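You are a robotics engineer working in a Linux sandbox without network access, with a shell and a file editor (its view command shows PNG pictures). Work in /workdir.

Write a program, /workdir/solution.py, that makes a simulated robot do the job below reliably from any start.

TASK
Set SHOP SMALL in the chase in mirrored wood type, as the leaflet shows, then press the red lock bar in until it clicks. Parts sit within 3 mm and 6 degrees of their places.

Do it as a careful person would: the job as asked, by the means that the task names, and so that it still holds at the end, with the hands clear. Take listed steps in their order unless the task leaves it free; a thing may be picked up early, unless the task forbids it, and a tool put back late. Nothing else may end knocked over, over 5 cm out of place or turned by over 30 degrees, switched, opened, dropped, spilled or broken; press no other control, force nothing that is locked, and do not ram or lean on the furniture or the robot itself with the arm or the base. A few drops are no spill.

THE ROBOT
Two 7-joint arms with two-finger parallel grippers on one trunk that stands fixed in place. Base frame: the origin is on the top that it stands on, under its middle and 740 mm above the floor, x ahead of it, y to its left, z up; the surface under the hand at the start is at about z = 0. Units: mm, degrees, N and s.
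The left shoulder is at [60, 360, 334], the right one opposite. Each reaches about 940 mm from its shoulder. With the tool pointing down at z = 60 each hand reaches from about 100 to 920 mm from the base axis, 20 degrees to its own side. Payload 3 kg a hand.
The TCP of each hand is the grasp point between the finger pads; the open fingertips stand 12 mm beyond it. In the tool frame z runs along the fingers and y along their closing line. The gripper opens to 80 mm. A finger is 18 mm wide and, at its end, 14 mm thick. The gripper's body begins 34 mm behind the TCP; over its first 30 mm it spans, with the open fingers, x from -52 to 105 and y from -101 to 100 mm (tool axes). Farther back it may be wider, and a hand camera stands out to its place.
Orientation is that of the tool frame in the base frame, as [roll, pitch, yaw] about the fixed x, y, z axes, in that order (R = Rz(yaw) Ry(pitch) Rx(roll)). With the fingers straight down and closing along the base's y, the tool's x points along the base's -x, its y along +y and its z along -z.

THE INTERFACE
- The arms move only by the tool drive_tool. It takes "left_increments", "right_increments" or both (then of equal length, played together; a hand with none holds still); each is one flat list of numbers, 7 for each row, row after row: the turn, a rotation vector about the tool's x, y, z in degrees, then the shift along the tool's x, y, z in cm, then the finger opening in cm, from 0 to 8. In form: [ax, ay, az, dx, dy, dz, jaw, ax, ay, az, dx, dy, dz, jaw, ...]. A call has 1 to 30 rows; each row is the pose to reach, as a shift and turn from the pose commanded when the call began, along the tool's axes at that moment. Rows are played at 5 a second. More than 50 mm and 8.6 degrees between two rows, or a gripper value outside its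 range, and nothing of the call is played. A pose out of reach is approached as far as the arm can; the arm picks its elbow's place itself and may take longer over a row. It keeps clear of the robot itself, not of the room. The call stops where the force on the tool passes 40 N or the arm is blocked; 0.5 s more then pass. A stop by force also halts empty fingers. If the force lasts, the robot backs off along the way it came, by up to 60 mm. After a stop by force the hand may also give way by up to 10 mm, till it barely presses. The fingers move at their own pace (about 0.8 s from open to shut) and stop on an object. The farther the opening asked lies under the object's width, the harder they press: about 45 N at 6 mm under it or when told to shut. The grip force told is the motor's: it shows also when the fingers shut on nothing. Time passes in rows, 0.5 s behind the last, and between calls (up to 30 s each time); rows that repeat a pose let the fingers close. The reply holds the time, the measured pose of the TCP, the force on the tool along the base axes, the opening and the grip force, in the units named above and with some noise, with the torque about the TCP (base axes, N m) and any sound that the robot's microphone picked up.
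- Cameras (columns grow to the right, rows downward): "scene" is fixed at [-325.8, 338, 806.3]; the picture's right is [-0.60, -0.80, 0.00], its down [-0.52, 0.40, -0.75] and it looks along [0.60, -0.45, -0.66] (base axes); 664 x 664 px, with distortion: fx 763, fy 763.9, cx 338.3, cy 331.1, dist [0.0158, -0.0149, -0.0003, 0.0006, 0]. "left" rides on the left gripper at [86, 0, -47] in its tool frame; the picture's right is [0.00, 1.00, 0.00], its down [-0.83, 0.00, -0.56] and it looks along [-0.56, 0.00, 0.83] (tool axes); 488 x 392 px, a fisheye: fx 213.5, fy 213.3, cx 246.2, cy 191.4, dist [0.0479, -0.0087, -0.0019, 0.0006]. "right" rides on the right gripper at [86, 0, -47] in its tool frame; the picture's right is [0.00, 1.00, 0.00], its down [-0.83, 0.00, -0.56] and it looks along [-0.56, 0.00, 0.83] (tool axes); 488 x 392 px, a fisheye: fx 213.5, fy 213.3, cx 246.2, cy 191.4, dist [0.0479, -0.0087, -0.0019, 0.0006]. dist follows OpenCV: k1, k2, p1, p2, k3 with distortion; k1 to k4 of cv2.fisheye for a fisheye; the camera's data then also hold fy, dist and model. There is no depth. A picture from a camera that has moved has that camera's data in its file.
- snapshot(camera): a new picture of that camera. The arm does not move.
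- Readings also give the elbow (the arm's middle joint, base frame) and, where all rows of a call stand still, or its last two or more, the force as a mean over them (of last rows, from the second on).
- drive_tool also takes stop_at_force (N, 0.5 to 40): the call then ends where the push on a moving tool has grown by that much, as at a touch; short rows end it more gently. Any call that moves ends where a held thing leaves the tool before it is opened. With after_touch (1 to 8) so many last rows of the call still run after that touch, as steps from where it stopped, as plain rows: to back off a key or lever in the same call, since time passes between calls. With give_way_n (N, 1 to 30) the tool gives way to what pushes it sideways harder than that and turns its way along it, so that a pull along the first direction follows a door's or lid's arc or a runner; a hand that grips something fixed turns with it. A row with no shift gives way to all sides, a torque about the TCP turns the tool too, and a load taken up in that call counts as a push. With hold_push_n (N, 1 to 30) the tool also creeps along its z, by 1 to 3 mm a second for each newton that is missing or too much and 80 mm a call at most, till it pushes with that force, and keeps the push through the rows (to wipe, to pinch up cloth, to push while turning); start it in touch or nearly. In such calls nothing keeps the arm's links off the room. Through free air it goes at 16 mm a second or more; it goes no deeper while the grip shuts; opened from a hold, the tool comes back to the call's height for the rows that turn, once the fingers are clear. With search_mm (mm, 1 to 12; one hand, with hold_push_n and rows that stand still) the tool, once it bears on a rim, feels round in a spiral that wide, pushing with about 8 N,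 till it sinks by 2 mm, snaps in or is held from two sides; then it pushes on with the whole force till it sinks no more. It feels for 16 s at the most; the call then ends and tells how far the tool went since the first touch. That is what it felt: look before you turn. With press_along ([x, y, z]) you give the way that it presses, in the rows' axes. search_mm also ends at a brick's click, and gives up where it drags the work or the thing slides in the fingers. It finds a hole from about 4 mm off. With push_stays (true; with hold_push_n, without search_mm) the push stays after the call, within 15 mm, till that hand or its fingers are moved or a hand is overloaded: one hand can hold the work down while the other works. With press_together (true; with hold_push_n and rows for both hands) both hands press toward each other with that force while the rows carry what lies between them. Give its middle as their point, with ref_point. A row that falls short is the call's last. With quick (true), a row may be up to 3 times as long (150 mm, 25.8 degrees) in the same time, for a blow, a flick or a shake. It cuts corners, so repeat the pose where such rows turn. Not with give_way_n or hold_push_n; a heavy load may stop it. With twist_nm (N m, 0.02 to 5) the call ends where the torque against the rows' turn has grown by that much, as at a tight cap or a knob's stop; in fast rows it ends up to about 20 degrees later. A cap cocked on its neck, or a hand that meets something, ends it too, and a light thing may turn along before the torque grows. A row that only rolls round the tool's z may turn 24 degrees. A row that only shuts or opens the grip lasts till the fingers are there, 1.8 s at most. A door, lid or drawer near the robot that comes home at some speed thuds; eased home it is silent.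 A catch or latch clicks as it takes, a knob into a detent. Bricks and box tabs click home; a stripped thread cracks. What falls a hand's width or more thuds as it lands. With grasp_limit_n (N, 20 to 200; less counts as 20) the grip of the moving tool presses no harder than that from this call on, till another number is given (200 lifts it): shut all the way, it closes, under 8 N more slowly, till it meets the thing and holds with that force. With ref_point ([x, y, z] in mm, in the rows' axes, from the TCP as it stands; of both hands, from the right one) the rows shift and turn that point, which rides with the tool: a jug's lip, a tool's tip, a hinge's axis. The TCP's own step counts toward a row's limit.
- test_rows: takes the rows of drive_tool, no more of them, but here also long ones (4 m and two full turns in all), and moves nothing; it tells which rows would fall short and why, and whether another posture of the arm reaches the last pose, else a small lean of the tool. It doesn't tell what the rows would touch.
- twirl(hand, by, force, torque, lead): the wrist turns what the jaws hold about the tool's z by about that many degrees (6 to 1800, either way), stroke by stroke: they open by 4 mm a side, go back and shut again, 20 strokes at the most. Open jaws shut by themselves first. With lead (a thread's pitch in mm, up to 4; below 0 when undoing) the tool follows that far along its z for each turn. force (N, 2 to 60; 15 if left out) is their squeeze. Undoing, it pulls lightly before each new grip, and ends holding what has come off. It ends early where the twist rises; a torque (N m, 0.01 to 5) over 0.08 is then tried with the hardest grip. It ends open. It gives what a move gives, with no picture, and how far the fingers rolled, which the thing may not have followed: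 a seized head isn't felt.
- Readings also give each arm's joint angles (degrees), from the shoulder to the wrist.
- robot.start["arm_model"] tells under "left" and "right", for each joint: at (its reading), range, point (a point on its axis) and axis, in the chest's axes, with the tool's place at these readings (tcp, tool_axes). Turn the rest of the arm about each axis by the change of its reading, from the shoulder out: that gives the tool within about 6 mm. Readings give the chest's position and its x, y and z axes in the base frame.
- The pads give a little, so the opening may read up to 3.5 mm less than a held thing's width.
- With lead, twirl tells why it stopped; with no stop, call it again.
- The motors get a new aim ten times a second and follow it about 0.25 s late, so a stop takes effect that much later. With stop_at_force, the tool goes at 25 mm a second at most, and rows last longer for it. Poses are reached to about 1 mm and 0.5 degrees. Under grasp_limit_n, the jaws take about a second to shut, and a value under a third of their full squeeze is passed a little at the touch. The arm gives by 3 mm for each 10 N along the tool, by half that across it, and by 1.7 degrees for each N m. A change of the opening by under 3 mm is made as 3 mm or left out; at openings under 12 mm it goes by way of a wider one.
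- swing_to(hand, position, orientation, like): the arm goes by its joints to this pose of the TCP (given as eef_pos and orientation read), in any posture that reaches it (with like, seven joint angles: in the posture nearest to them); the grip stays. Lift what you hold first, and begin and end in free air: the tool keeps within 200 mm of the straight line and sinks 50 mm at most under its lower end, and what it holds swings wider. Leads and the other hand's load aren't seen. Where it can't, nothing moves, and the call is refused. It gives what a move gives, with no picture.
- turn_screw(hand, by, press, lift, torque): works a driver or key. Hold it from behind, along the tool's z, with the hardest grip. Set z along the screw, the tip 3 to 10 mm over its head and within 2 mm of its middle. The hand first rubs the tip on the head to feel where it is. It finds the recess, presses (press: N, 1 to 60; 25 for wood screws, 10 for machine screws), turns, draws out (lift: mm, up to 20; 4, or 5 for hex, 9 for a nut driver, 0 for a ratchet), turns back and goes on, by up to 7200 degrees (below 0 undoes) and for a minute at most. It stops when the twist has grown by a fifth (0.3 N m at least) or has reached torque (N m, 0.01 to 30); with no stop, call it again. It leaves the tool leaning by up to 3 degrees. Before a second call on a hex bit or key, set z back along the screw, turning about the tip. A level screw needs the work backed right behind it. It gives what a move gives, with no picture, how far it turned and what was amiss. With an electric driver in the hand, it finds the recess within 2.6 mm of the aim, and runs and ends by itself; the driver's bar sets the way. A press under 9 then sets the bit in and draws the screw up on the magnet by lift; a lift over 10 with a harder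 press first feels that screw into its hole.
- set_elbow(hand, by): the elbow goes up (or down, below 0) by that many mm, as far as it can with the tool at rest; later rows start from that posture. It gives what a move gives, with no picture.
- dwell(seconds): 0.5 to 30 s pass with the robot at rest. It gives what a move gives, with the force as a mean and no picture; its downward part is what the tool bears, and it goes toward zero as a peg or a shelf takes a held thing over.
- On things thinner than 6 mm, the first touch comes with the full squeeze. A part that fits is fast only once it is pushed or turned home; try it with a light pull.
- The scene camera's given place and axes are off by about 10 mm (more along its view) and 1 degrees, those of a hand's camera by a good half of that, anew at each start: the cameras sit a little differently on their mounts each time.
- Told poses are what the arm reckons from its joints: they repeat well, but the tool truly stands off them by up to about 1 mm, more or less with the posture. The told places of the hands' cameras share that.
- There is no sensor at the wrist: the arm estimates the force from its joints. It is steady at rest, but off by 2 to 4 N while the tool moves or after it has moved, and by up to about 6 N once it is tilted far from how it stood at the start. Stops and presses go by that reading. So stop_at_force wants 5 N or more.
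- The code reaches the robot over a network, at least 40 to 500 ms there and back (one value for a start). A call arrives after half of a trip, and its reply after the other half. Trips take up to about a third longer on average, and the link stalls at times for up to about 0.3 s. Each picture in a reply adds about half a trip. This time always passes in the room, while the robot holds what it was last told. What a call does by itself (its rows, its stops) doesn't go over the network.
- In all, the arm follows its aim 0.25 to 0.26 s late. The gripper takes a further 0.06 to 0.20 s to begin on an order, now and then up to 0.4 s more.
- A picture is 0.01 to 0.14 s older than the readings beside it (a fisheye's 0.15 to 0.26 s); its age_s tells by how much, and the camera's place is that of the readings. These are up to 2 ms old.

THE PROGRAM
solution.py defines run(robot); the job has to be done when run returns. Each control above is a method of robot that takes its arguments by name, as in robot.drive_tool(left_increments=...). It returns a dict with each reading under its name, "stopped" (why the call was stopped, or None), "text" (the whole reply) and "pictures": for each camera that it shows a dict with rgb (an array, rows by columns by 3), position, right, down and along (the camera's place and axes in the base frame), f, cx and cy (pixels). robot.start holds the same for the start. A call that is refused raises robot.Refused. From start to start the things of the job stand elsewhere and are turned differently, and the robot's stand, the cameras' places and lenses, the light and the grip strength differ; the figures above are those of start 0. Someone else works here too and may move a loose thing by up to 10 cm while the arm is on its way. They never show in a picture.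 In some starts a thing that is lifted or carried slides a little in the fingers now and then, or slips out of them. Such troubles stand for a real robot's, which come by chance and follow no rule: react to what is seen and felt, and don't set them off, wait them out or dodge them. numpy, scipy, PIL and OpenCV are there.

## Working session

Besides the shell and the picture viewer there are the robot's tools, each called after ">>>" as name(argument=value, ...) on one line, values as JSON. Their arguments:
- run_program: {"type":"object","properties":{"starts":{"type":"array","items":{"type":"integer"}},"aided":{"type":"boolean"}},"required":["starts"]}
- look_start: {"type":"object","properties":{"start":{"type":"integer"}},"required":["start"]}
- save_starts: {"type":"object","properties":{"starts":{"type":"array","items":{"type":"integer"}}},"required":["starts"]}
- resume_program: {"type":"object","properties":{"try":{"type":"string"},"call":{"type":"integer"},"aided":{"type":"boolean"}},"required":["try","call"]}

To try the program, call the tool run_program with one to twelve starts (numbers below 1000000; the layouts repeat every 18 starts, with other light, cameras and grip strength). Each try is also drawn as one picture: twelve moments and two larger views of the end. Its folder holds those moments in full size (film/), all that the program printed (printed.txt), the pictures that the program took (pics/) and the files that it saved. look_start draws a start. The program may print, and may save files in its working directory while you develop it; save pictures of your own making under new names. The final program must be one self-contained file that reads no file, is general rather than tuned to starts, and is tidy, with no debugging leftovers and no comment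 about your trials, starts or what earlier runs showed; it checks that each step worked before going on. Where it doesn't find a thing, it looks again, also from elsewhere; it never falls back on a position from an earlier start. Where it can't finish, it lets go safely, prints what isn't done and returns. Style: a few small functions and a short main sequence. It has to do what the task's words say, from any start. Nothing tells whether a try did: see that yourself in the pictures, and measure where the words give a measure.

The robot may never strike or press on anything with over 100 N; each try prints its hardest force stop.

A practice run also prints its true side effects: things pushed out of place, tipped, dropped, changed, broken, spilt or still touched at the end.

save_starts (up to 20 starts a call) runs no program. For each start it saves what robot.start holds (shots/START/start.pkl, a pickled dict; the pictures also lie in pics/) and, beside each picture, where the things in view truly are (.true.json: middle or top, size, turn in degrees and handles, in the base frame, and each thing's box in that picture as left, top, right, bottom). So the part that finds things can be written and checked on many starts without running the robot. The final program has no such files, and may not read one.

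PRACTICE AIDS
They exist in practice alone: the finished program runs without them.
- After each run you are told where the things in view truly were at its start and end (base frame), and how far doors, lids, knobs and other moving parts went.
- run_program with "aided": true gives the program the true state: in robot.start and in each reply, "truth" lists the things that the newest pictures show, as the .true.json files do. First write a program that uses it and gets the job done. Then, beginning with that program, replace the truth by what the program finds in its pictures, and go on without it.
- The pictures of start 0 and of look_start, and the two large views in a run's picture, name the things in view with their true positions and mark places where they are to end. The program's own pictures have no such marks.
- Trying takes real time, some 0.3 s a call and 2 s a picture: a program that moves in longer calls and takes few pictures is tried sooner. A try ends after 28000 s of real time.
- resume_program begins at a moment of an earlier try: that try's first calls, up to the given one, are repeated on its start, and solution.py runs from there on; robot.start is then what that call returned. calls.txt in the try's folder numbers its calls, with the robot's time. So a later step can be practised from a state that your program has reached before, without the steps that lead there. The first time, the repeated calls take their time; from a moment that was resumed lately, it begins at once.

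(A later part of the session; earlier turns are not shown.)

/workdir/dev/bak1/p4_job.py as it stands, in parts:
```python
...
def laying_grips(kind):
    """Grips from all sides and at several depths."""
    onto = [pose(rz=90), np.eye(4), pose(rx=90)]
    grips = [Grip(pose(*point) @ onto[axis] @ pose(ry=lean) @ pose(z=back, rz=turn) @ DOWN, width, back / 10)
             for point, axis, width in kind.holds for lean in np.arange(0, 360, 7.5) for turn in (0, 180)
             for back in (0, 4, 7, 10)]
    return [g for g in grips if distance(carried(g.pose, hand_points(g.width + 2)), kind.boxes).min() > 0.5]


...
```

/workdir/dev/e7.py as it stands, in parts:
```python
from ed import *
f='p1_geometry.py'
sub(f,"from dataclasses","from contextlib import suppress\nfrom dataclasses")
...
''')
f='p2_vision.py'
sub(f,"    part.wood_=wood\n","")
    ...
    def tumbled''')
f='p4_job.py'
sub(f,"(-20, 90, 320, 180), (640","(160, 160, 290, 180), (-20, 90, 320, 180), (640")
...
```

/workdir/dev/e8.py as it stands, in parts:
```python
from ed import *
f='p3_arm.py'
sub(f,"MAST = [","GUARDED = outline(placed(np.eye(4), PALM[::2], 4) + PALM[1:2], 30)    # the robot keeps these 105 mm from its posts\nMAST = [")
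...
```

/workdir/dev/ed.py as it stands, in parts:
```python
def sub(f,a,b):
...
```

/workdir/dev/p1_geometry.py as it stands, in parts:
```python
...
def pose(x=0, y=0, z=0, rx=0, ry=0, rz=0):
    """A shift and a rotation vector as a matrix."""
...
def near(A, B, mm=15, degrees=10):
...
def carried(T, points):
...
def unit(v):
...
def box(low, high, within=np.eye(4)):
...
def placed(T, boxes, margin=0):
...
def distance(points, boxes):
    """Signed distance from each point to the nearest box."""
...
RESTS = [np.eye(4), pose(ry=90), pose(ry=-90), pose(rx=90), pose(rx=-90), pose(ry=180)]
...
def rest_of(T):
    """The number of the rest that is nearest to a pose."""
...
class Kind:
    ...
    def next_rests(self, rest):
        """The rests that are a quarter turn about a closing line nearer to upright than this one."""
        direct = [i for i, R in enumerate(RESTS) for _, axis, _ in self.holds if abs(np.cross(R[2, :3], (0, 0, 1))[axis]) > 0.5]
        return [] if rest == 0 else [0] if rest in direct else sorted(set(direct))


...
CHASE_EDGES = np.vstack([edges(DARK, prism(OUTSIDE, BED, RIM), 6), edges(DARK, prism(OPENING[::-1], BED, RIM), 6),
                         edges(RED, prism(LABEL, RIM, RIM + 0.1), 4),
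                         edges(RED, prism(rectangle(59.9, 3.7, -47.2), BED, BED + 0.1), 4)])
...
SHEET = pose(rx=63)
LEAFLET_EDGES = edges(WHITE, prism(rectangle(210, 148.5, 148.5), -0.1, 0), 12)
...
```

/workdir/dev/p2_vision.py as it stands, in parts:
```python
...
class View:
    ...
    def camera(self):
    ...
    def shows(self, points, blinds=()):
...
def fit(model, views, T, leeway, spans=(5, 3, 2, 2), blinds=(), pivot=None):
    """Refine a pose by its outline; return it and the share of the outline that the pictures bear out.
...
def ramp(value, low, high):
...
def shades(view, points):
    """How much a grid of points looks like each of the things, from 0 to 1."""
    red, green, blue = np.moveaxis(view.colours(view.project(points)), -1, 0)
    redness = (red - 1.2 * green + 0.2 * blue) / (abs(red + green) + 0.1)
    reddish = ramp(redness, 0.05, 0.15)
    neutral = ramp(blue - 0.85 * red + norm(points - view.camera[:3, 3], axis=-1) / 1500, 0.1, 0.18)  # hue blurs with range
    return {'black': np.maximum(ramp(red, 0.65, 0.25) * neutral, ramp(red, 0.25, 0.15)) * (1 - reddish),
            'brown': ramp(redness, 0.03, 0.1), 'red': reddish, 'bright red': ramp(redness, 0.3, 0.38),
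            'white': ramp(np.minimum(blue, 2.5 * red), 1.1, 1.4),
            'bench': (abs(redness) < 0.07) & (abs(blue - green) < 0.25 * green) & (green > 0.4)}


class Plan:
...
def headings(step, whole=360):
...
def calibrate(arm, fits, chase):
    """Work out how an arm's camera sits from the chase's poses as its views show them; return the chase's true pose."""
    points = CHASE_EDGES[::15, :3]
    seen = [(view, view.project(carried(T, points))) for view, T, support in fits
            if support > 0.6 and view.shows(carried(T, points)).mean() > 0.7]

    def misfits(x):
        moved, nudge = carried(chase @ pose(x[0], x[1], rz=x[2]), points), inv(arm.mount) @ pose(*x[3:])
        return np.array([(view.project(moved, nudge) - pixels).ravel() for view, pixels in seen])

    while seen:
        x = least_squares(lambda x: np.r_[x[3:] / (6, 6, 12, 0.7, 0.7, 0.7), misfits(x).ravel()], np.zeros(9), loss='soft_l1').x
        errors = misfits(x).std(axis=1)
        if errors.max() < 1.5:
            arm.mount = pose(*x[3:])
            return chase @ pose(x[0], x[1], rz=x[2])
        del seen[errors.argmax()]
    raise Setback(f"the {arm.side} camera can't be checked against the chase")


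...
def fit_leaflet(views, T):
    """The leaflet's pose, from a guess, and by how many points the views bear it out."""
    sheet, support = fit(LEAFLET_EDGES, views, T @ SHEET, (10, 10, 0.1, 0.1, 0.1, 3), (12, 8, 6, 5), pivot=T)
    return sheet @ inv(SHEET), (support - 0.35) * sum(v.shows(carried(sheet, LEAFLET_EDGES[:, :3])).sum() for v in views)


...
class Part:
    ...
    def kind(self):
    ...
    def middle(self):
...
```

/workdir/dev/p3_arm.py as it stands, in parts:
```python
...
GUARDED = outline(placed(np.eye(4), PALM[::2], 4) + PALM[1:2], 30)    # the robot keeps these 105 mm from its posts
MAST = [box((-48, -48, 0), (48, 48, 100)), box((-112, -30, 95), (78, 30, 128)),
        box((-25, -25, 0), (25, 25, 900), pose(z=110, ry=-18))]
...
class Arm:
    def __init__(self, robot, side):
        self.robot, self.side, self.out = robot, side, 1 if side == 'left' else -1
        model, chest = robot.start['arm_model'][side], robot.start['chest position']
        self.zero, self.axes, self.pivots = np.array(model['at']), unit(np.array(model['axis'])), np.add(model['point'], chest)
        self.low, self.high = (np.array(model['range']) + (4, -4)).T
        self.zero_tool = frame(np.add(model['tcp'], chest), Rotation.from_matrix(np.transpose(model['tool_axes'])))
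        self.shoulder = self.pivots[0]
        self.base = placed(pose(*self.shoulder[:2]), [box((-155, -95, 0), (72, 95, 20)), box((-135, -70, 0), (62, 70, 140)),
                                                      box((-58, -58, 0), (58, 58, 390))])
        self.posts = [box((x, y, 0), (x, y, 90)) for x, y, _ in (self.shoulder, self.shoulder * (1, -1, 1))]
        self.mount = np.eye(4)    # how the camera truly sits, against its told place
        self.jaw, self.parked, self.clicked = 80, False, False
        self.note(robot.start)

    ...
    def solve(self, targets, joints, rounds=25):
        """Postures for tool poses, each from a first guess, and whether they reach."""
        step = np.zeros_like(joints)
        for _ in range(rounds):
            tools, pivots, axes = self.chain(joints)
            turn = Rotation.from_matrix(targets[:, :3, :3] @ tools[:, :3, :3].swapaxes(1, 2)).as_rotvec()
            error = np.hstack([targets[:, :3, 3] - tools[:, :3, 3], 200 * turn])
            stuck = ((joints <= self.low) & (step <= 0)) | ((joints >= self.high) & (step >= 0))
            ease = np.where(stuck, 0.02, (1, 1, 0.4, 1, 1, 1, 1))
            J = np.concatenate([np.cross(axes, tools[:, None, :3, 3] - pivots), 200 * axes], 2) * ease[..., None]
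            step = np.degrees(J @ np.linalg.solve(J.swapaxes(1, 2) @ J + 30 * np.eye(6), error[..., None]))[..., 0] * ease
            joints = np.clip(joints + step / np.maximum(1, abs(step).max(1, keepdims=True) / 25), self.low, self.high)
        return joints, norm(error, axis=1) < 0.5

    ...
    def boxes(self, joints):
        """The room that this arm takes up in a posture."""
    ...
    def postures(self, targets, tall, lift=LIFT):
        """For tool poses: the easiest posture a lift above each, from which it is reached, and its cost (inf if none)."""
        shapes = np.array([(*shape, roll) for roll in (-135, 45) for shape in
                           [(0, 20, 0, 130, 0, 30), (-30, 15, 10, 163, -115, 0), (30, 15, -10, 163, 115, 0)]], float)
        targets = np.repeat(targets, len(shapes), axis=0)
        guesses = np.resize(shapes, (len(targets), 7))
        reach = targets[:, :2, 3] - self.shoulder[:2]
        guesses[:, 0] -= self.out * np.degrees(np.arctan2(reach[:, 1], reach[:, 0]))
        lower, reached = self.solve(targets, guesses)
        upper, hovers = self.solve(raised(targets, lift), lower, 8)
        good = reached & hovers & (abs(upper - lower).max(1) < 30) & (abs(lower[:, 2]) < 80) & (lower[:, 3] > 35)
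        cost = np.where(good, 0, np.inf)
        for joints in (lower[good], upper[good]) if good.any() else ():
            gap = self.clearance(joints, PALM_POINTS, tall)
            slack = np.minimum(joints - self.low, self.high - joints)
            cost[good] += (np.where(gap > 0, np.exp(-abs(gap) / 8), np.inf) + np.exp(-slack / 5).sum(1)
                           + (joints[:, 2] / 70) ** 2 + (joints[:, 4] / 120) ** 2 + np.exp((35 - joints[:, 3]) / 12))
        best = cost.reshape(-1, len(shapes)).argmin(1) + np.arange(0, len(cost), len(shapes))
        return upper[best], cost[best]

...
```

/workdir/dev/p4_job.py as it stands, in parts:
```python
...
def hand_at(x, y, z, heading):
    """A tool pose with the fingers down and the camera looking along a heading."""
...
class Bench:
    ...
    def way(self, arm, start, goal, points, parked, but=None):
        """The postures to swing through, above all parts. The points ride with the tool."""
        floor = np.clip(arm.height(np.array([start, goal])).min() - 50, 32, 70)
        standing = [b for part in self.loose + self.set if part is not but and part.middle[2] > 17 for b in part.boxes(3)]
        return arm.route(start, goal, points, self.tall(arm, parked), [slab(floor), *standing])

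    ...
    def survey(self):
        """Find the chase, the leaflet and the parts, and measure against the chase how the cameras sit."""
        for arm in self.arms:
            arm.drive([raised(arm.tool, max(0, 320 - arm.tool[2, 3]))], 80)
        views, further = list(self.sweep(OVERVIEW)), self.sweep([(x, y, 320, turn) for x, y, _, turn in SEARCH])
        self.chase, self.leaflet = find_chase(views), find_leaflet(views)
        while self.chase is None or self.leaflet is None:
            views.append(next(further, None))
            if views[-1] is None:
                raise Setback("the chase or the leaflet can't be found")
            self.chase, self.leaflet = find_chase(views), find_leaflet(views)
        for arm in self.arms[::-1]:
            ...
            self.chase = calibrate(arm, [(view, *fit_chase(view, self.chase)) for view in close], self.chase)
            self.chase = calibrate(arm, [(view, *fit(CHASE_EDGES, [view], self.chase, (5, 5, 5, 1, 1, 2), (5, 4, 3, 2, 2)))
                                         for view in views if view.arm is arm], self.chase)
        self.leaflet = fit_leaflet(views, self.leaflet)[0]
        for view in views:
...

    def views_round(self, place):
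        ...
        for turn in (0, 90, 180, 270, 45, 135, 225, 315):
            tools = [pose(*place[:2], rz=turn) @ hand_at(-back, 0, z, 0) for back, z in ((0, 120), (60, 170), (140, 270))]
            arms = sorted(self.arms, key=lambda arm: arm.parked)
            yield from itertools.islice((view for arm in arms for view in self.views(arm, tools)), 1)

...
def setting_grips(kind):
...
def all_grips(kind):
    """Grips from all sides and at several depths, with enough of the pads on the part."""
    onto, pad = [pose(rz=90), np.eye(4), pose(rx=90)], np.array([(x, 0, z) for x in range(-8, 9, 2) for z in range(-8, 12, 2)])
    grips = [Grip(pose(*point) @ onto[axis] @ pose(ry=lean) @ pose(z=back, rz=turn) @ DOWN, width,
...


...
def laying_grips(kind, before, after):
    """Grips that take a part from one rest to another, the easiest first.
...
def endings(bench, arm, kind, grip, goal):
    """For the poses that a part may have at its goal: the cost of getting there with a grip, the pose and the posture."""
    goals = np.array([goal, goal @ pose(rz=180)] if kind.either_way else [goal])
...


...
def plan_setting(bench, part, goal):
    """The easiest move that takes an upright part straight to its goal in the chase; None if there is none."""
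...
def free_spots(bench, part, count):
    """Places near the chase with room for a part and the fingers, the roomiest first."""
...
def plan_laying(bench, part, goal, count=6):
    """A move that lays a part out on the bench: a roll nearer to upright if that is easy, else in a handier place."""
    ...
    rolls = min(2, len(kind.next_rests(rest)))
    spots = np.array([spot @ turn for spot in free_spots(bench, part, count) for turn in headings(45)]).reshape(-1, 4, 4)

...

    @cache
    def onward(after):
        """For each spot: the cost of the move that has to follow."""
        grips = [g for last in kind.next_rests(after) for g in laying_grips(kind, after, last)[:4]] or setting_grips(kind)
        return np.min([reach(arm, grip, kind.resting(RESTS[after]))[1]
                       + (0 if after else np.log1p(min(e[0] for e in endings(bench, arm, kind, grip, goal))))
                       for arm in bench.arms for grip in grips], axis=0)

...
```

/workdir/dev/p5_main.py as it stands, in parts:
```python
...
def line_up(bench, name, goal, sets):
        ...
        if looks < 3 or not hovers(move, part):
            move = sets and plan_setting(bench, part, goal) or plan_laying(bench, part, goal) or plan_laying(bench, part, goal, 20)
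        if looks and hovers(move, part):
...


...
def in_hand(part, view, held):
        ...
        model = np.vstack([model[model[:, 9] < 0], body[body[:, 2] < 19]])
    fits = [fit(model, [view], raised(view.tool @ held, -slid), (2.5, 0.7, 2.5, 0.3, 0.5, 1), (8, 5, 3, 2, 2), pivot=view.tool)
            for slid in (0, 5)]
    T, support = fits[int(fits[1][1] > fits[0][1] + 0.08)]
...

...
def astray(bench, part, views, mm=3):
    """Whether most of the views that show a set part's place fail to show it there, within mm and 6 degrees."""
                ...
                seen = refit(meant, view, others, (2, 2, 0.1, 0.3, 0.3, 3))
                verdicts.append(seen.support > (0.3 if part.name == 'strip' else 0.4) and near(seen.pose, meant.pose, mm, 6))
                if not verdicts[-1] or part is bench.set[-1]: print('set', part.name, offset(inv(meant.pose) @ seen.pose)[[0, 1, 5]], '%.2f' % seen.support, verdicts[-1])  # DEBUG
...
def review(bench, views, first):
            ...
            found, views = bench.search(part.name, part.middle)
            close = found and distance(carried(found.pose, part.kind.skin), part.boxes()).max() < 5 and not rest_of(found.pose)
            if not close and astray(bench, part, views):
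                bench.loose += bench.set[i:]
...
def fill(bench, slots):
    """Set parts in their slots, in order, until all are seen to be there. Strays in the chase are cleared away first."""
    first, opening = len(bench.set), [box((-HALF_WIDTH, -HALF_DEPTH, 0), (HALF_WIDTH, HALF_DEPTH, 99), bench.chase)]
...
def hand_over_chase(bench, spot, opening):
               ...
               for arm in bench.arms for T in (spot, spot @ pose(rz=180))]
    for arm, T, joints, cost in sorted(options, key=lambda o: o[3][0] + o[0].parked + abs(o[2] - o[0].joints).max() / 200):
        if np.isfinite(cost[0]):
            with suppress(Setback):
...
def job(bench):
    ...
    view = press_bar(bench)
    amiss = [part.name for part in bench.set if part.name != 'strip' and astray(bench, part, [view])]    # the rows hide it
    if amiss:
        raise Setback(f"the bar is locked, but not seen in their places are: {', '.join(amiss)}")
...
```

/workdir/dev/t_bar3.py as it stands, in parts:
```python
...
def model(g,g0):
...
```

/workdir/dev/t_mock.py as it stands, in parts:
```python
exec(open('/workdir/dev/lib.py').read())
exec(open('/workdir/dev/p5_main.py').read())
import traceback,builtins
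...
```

```bash
cd /workdir/dev; python - <<'E'
exec(open('/workdir/dev/ed.py').read())
sub('p1_geometry.py',"direct = [i for i, R in enumerate(RESTS) for _, axis, _ in self.holds if abs(","direct = [i for i, R in enumerate(RESTS) for _, axis, _ in self.holds\n                  if abs(")
sub('p2_vision.py',"    neutral = ramp(blue - 0.85 * red + norm(points - view.camera[:3, 3], axis=-1) / 1500, 0.1, 0.18)  # hue blurs with range\n",
 "    blur = norm(points - view.camera[:3, 3], axis=-1) / 1500    # hue blurs with range\n    neutral = ramp(blue - 0.85 * red + blur, 0.1, 0.18)\n")
sub('p2_vision.py',"misfits(x).ravel()], np.zeros(9), loss","misfits(x).ravel()],\n                          np.zeros(9), loss")
sub('p2_vision.py',"    return sheet @ inv(SHEET), (support - 0.35) * sum(v.shows(carried(sheet, LEAFLET_EDGES[:, :3])).sum() for v in views)",
 "    shown = sum(view.shows(carried(sheet, LEAFLET_EDGES[:, :3])).sum() for view in views)\n    return sheet @ inv(SHEET), (support - 0.35) * shown")
sub('p3_arm.py',"        self.zero, self.axes, self.pivots = np.array(model['at']), unit(np.array(model['axis'])), np.add(model['point'], chest)\n",
 "        self.zero, self.axes = np.array(model['at']), unit(np.array(model['axis']))\n        self.pivots = np.add(model['point'], chest)\n")
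sub('p3_arm.py',"""        self.base = placed(pose(*self.shoulder[:2]), [box((-155, -95, 0), (72, 95, 20)), box((-135, -70, 0), (62, 70, 140)),
                                                      box((-58, -58, 0), (58, 58, 390))])
""","        self.base = placed(pose(*self.shoulder[:2]), BASE)\n")
sub('p3_arm.py',"MAST = [","BASE = [box((-155, -95, 0), (72, 95, 20)), box((-135, -70, 0), (62, 70, 140)), box((-58, -58, 0), (58, 58, 390))]\nMAST = [")
sub('p3_arm.py',"            step = np.degrees(J @ np.linalg.solve(J.swapaxes(1, 2) @ J + 30 * np.eye(6), error[..., None]))[..., 0] * ease\n",
 "            damped = J.swapaxes(1, 2) @ J + 30 * np.eye(6)\n            step = np.degrees(J @ np.linalg.solve(damped, error[..., None]))[..., 0] * ease\n")
sub('p3_arm.py',"the easiest posture a lift above each, from which it is reached, and its cost (inf if none).","the easiest posture a lift above each, to reach it from, and its cost (inf if none).")
sub('p4_job.py',"        standing = [b for part in self.loose + self.set if part is not but and part.middle[2] > 17 for b in part.boxes(3)]","        standing = [b for p in self.loose + self.set if p is not but and p.middle[2] > 17 for b in p.boxes(3)]")
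sub('p4_job.py',"""            self.chase = calibrate(arm, [(view, *fit(CHASE_EDGES, [view], self.chase, (5, 5, 5, 1, 1, 2), (5, 4, 3, 2, 2)))
                                         for view in views if view.arm is arm], self.chase)
""","""            fits = [(view, *fit(CHASE_EDGES, [view], self.chase, (5, 5, 5, 1, 1, 2), (5, 4, 3, 2, 2)))
                    for view in views if view.arm is arm]
            self.chase = calibrate(arm, fits, self.chase)
""")
sub('p4_job.py',"hand_at(-back, 0, z, 0) for back, z in","hand_at(-back, 0, z, 0)\n                     for back, z in")
sub('p4_job.py',"    onto, pad = [pose(rz=90), np.eye(4), pose(rx=90)], np.array(","    onto = [pose(rz=90), np.eye(4), pose(rx=90)]\n    pad = np.array(")
sub('p4_job.py',"For the poses that a part may have at its goal: the cost of getting there with a grip, the pose and the posture.","For the poses that a part may have at its goal: the cost with this grip, the pose and the posture.")
sub('p4_job.py',"    spots = np.array([spot @ turn for spot in free_spots(bench, part, count) for turn in headings(45)]).reshape(-1, 4, 4)","    spots = np.array([spot @ headings(45) for spot in free_spots(bench, part, count)]).reshape(-1, 4, 4)")
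sub('p4_job.py',"""        grips = [g for last in kind.next_rests(after) for g in laying_grips(kind, after, last)[:4]] or setting_grips(kind)
""","""        grips = [g for last in kind.next_rests(after) for g in laying_grips(kind, after, last)[:4]]
""")
sub('p4_job.py',"for arm in bench.arms for grip in grips], axis=0)","for arm in bench.arms for grip in grips or setting_grips(kind)], axis=0)")
sub('p5_main.py',"move = sets and plan_setting(bench, part, goal) or plan_laying(bench, part, goal) or plan_laying(bench, part, goal, 20)",
 "move = (sets and plan_setting(bench, part, goal) or plan_laying(bench, part, goal)\n                    or plan_laying(bench, part, goal, 20))")
sub('p5_main.py',"(8, 5, 3, 2, 2), pivot=view.tool)\n            for slid in (0, 5)]","(8, 5, 3, 2, 2),\n                pivot=view.tool) for slid in (0, 5)]")
sub('p5_main.py',"                verdicts.append(seen.support > (0.3 if part.name == 'strip' else 0.4) and near(","                enough = 0.3 if part.name == 'strip' else 0.4\n                verdicts.append(seen.support > enough and near(")
sub('p5_main.py',"""            close = found and distance(carried(found.pose, part.kind.skin), part.boxes()).max() < 5 and not rest_of(found.pose)
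""","""            upright = found and not rest_of(found.pose)
            close = upright and distance(carried(found.pose, part.kind.skin), part.boxes()).max() < 5
""")
sub('p5_main.py',"Set parts in their slots, in order, until all are seen to be there. Strays in the chase are cleared away first.","Set parts in their slots, in order, until all are seen there. Strays in the chase are cleared away first.")
sub('p5_main.py',"    for arm, T, joints, cost in sorted(options, key=lambda o: o[3][0] + o[0].parked + abs(o[2] - o[0].joints).max() / 200):\n",
 "    options.sort(key=lambda o: o[3][0] + o[0].parked + abs(o[2] - o[0].joints).max() / 200)\n    for arm, T, joints, cost in options:\n")
sub('p5_main.py',"""    amiss = [part.name for part in bench.set if part.name != 'strip' and astray(bench, part, [view])]    # the rows hide it
""","""    visible = [part for part in bench.set if part.name != 'strip']    # the rows hide the strip
    amiss = [part.name for part in visible if astray(bench, part, [view])]
""")
E
python final.py; python unused.py; awk 'length>120 {print NR": "$0}' ../solution.py; ./mock.sh 5 13; sed -n '1215,1520p' ../solution.py
```

```text
1513 lines
unused def run
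unused def __init__
unused def __init__
unused def __init__
unused def __init__
unused def __init__
[(38, 'seat'), (36, 'guesses_at'), (29, 'fit'), (28, 'plan_laying'), (28, 'detour'), (24, 'find_edges'), (21, 'survey'), (21, 'push_up'), (20, 'line_up'), (19, 'postures'), (19, 'calibrate'), (18, 'find_parts')]
5 12 Sr-1 Hl5 Or-2 Pl-1 bll-1 stl-2 Sl3 Ml-2 Ar-2 Lr-2 Lr-2 bar*3>0:4 bal-2 | 42 swings 3500 deg 56s
13 12 Sl-2 Hr-2 Or*0>0:-0 Or-2 Pr-2 bll-2 stl-1 Sl-2 Ml-1 Al*0>0:0 Al-2 Lr-1 Ll-1 bal*3>3:6 bar*3>0:4 bar-1 | 53 swings 3407 deg 50s

# ------------------------------------------------------------------ handling

def line_up(bench, name, goal, sets):
    """Hover over a part until a fresh picture bears out the plan for it; return the part and the move."""
    move = None
    for looks in range(12):
        part = bench.find(name)
        if looks < 3 or not hovers(move, part):
            move = (sets and plan_setting(bench, part, goal) or plan_laying(bench, part, goal)
                    or plan_laying(bench, part, goal, 20))
        if looks and hovers(move, part):
            return part, move
        if move is None:
            bench.loose.remove(part)
            bench.search(name, part.middle)
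            continue
        try:
            bench.travel(move.arm, move.start)
        except Setback:
            bench.failed += [(move.arm, move.grip.tool(part.pose))] * 2
        bench.notice(bench.snap(move.arm, 80))
    raise Setback(f'there is no way to grip the {name}')


def hovers(move, part):
    return move and near(move.arm.tool, raised(move.grip.tool(part.pose)))


def holds(move):
    return -4 < move.arm.width - move.grip.width < (7 if move.grip.twist else 2.5)


def check_hold(part, move):
    if not holds(move):
        raise Setback(f'the {part.name} slipped out')


def take(bench, part, move):
    arm, tool = move.arm, move.grip.tool(part.pose)
    bench.loose.remove(part)
    arm.drive([pose(*30 * unit((0, 0, 1) - tool[2, 1] * tool[:3, 1])) @ tool], move.grip.opening, rest=2)
    if not arm.drive([tool], step=2.5, stop_at_force=8)['stopped']:
        arm.drive(jaw=0, rest=5)
    if not holds(move):
        release(arm, move.grip.opening)
        raise Setback(f"the {part.name} wasn't gripped")
    arm.drive([raised(tool)], step=12)
    check_hold(part, move)


def in_hand(part, view, held):
    """How a part sits in the hand that took a view, starting from how it should."""
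    model = Part(part.name, view.tool @ held).edges(view)
    if part.kind.colour == 'black':
        body = part.kind.body(WOOD)
        model = np.vstack([model[model[:, 9] < 0], body[body[:, 2] < 19]])
    fits = [fit(model, [view], raised(view.tool @ held, -slid), (2.5, 0.7, 2.5, 0.3, 0.5, 1), (8, 5, 3, 2, 2),
                pivot=view.tool) for slid in (0, 5)]
    return inv(view.tool) @ fits[int(fits[1][1] > fits[0][1] + 0.08)][0]


def release(arm, width):
    arm.drive(jaw=width, rest=4)
    arm.drive([raised(arm.tool)], step=12)


def lay(bench, part, move, held):
    """Put a held part down on the bench."""
    move.arm.drive([raised(move.goal, -0.5) @ inv(held)], step=2.5, stop_at_force=8)
    check_hold(part, move)
    release(move.arm, move.grip.width + SPARE)
    bench.laid.append(part.name)
    laid = Part(part.name, Part(part.name, move.goal).flat, 400)
    if laid.tumbled:
        bench.search(laid.name, laid.middle)
    else:
        bench.loose.append(laid)


def locate_chase(bench, view, blinds=()):
    """The chase's pose as the arm that took the view has to reckon with it."""
    blinds = [*blinds, *[b for part in bench.set for b in part.boxes(1.5)]]
    T, support = fit(CHASE_EDGES, [view], bench.chase, (2, 2, 1, 0.3, 0.3, 0.5), blinds=blinds)
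    return T if support > 0.5 else bench.chase


def seat(bench, part, move, view, held, slot):
    """Lower a held part into the chase with room to spare, feel it home and let go of it."""
    arm = move.arm
    place = locate_chase(bench, view, placed(arm.tool @ held, part.kind.boxes, 2)) @ slot
    flip = inv(bench.chase @ slot) @ move.goal

    def go(x, y, z, turn=0, step=2.5, **touch):
        arm.drive([place @ pose(x, y, z, rz=turn) @ flip @ inv(held)], step=step, **touch)
        check_hold(part, move)
        return (inv(place) @ arm.tool @ held)[:3, 3]

    def sink(x, y, z, turn=0, short_by=4, ease=0):
        height = go(x, y, z, turn, stop_at_force=8)[2]
        if height > max(z, 0) + short_by:
            go(x - ease, y, height + 1, turn)    # off its neighbour, so as not to lift that too
            raise Setback(f'the {part.name} met something on its way in')
        return height

    if part.name == 'bar':
        go(0, 0, 26)
        sink(0, 0, -2, short_by=7)
    elif part.name == 'strip':
        go(0, 0, 16, 20, step=6)
        go(0, 0, max(2, sink(0, 0, 2, 20)))
        sink(0, 0, -2)
    else:
        y = -2 if slot[1, 3] > 0 else 0
        z = 13 if slot[0, 3] - part.kind.size[0] / 2 < 6 - HALF_WIDTH else 3    # over the rim for a row's last
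        go(-6, y, 28)
        sink(-6, y, z)
        x = go(3, y, z, step=0.7, stop_at_force=6)[0]
        if x < -1.5:
            x = go(3, y, z, step=0.7, stop_at_force=10)[0]
        z = sink(x, y, -2, ease=2)
        if y:
            go(x, 0.7, z + 0.3)
    release(arm, move.grip.width + 4)
    bench.set.append(Part(part.name, bench.chase @ slot @ flip))


def let_go(arm):
    """Put down whatever a hand holds, and lift it clear."""
    with suppress(Setback):
        if arm.jaw == 0 and arm.width > 5:
            arm.drive([raised(arm.tool, 12 - arm.tool[2, 3])], step=2.5, stop_at_force=7)
            arm.drive(jaw=min(80, arm.width + 4), rest=4)
        if arm.tool[2, 3] < 100:
            arm.drive([raised(arm.tool, 100 - arm.tool[2, 3])], step=12)


def recover(bench, part, move):
    """After a setback: put the part back if it is still held, and see where it lies. Returns the views."""
    arm = move.arm
    bench.failed.append((arm, move.grip.tool(part.pose)))
    with suppress(Setback):
        arm.drive(rest=4)
        if arm.jaw == 0 and arm.width > 5:
            arm.drive([raised(arm.tool)], step=12)
            bench.travel(arm, move.start, move.grip.load(part.kind))
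    let_go(arm)
    return bench.search(part.name, arm.tool[:3, 3])[1]


def shift(bench, part, move, slot):
    """Carry a part into its slot or on to the bench; return the views that show the outcome."""
    try:
        take(bench, part, move)
        bench.travel(move.arm, move.end, move.grip.load(part.kind))
        view = bench.snap(move.arm)
        check_hold(part, move)
        held = in_hand(part, view, inv(move.grip.pose))
        if move.sets:
            seat(bench, part, move, view, held, slot)
            return [bench.snap(move.arm, 80)]
        lay(bench, part, move, held)
        return []
    except Setback:
        return recover(bench, part, move)


# ------------------------------------------------------------------ in the chase

def astray(bench, part, views, mm=3):
    """Whether most of the views that show a set part's place fail to show it there, within mm and 6 degrees."""
    verdicts = []
    for view in views:
        if norm(view.camera[:3, 3] - part.middle) < 270:
            chase = locate_chase(bench, view)
            meant = Part(part.name, chase @ inv(bench.chase) @ part.pose)
            others = [b for other in bench.set if other is not part for b in other.boxes()] + placed(chase, CHASE_WALLS)
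            if len(find_edges(view, meant.edges(view), meant.pose, 2, others)[0]) >= 20:
                seen = refit(meant, view, others, (2, 2, 0.1, 0.3, 0.3, 3))
                enough = 0.3 if part.name == 'strip' else 0.4
                verdicts.append(seen.support > enough and near(seen.pose, meant.pose, mm, 6))
    return 2 * sum(verdicts) < len(verdicts)


def review(bench, views, first):
    """Check the set parts from this number on. One that is well out of place is loose again, as are those after it."""
    for i, part in list(enumerate(bench.set))[first:]:
        if astray(bench, part, views):
            del bench.set[i]
            found, views = bench.search(part.name, part.middle)
            upright = found and not rest_of(found.pose)
            close = upright and distance(carried(found.pose, part.kind.skin), part.boxes()).max() < 5
            if not close and astray(bench, part, views):
                bench.loose += bench.set[i:]
                del bench.set[i:]
                return
            bench.loose = [other for other in bench.loose if norm(other.middle - part.middle) > 25]
            bench.set.insert(i, part)


def fill(bench, slots):
    """Set parts in their slots, in order, until all are seen there. Strays in the chase are cleared away first."""
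    first, opening = len(bench.set), [box((-HALF_WIDTH, -HALF_DEPTH, 0), (HALF_WIDTH, HALF_DEPTH, 99), bench.chase)]
    for _ in range(2 * len(slots) + 16):
        name, slot = slots[len(bench.set) - first]
        strays = [part.name for part in bench.loose if distance(carried(part.pose, part.kind.skin), opening).min() < 0]
        clear = strays in ([], [name])
        part, move = line_up(bench, name if clear else strays[-1], bench.chase @ slot, clear)
        review(bench, shift(bench, part, move, slot), first)
        if len(bench.set) == first + len(slots):
            return
    raise Setback(f"the {name} won't go in")


def hand_over_chase(bench, spot, opening):
    """Hover with the handier arm over a tool pose in the chase; return the arm, that pose and the chase."""
    options = [(arm, T, *arm.postures((bench.chase @ T)[None], bench.tall(arm), 45))
               for arm in bench.arms for T in (spot, spot @ pose(rz=180))]
    options.sort(key=lambda o: o[3][0] + o[0].parked + abs(o[2] - o[0].joints).max() / 200)
    for arm, T, joints, cost in options:
        if np.isfinite(cost[0]):
            with suppress(Setback):
                bench.travel(arm, joints[0])
                return arm, T, locate_chase(bench, bench.snap(arm, opening))
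    raise Setback('no hand can get to the chase')


def push_up(bench, parts, gap, places, opening, tip):
    """Push parts across a gap, away from the lock bar's side, with the fingertips at a height."""
    edge = min(carried(inv(bench.chase) @ part.pose, part.kind.skin)[:, 1].min() for part in parts)
    homes = [pose(*bench.chase[:3, 1] * gap) @ part.pose for part in parts]
    for tolerance in (2.5, 3, 5):
        arm, tool, chase = hand_over_chase(bench, hand_at(0, edge - 9, tip + 12, 90), opening)
        for x in places:
            above, behind, home, back = (chase @ pose(x, y, z) @ tool
                                         for y, z in ((-4, 25), (-4, 0), (gap + 1.3, 0), (gap - 3, 0)))
            arm.drive([above])
            if not arm.drive([behind], step=2.5, stop_at_force=8)['stopped']:
                arm.drive([home], step=2, rest=1)
                arm.drive([back], step=8)
            arm.drive([raised(arm.tool, 25)], step=8)
        arm.drive([raised(chase @ tool, 45)])
        for part, home in zip(parts, homes):
            part.pose = home
        view = bench.snap(arm, 80)
        if not any(astray(bench, part, [view], tolerance) for part in parts):
            return
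    raise Setback(f"the {parts[0].name} and its row won't go home")


def press_bar(bench):
    """Press on the lock bar's handle, a millimetre at a time, until it clicks; return a view of the chase."""
    for _ in range(3):
        arm, tool, chase = hand_over_chase(bench, hand_at(0, BAR_Y, BED + 36 + 12, 90), 0)
        arm.drive([raised(chase @ tool, 10)], step=12)
        for _ in range(25):
            if arm.drive([raised(arm.tool, -1)], step=0.6)['stopped'] or bench.clicked:
                break
        arm.drive([raised(chase @ tool, 60)])
        if bench.clicked:
            return bench.snap(arm, 80)
    raise Setback("the lock bar won't click")


# ------------------------------------------------------------------ the job

FAR_Y, STRIP_Y, NEAR_Y, BAR_Y = 36.6, 10.6, -15.4, -47.0
STRIP_GAP, ROW_GAP = 30, 18.2    # how far short of their places these are let go, as a finger has to fit in behind


def row(names, y):
    """Names and slots, from the chase's right wall leftward."""
    ends = HALF_WIDTH - np.cumsum([0] + [KINDS[name].size[0] for name in names])
    return [(name, pose((right + left) / 2, y, BED)) for name, right, left in zip(names, ends, ends[1:])]


def job(bench):
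    bench.survey()
    fill(bench, row([*'SHOP', 'block'], FAR_Y) + [('strip', pose(0, STRIP_Y - STRIP_GAP, BED))])
    push_up(bench, bench.set[-1:], STRIP_GAP, [0], 80, BED + 3)
    fill(bench, row('SMALL', NEAR_Y - ROW_GAP))
    push_up(bench, bench.set[-5:], ROW_GAP, [39, -45, -9], 12, RIM + 1.5)
    fill(bench, [('bar', pose(0, BAR_Y, BED))])
    view = press_bar(bench)
    visible = [part for part in bench.set if part.name != 'strip']    # the rows hide the strip
    amiss = [part.name for part in visible if astray(bench, part, [view])]
    if amiss:
        raise Setback(f"the bar is locked, but not seen in their places are: {', '.join(amiss)}")


def run(robot):
    bench = Bench(robot)
    try:
        job(bench)
    except Exception as trouble:
        print(f"Not done: {trouble}. In the chase: {' '.join(part.name for part in bench.set) or 'nothing'}.")
    for arm in bench.arms:
        let_go(arm)
```

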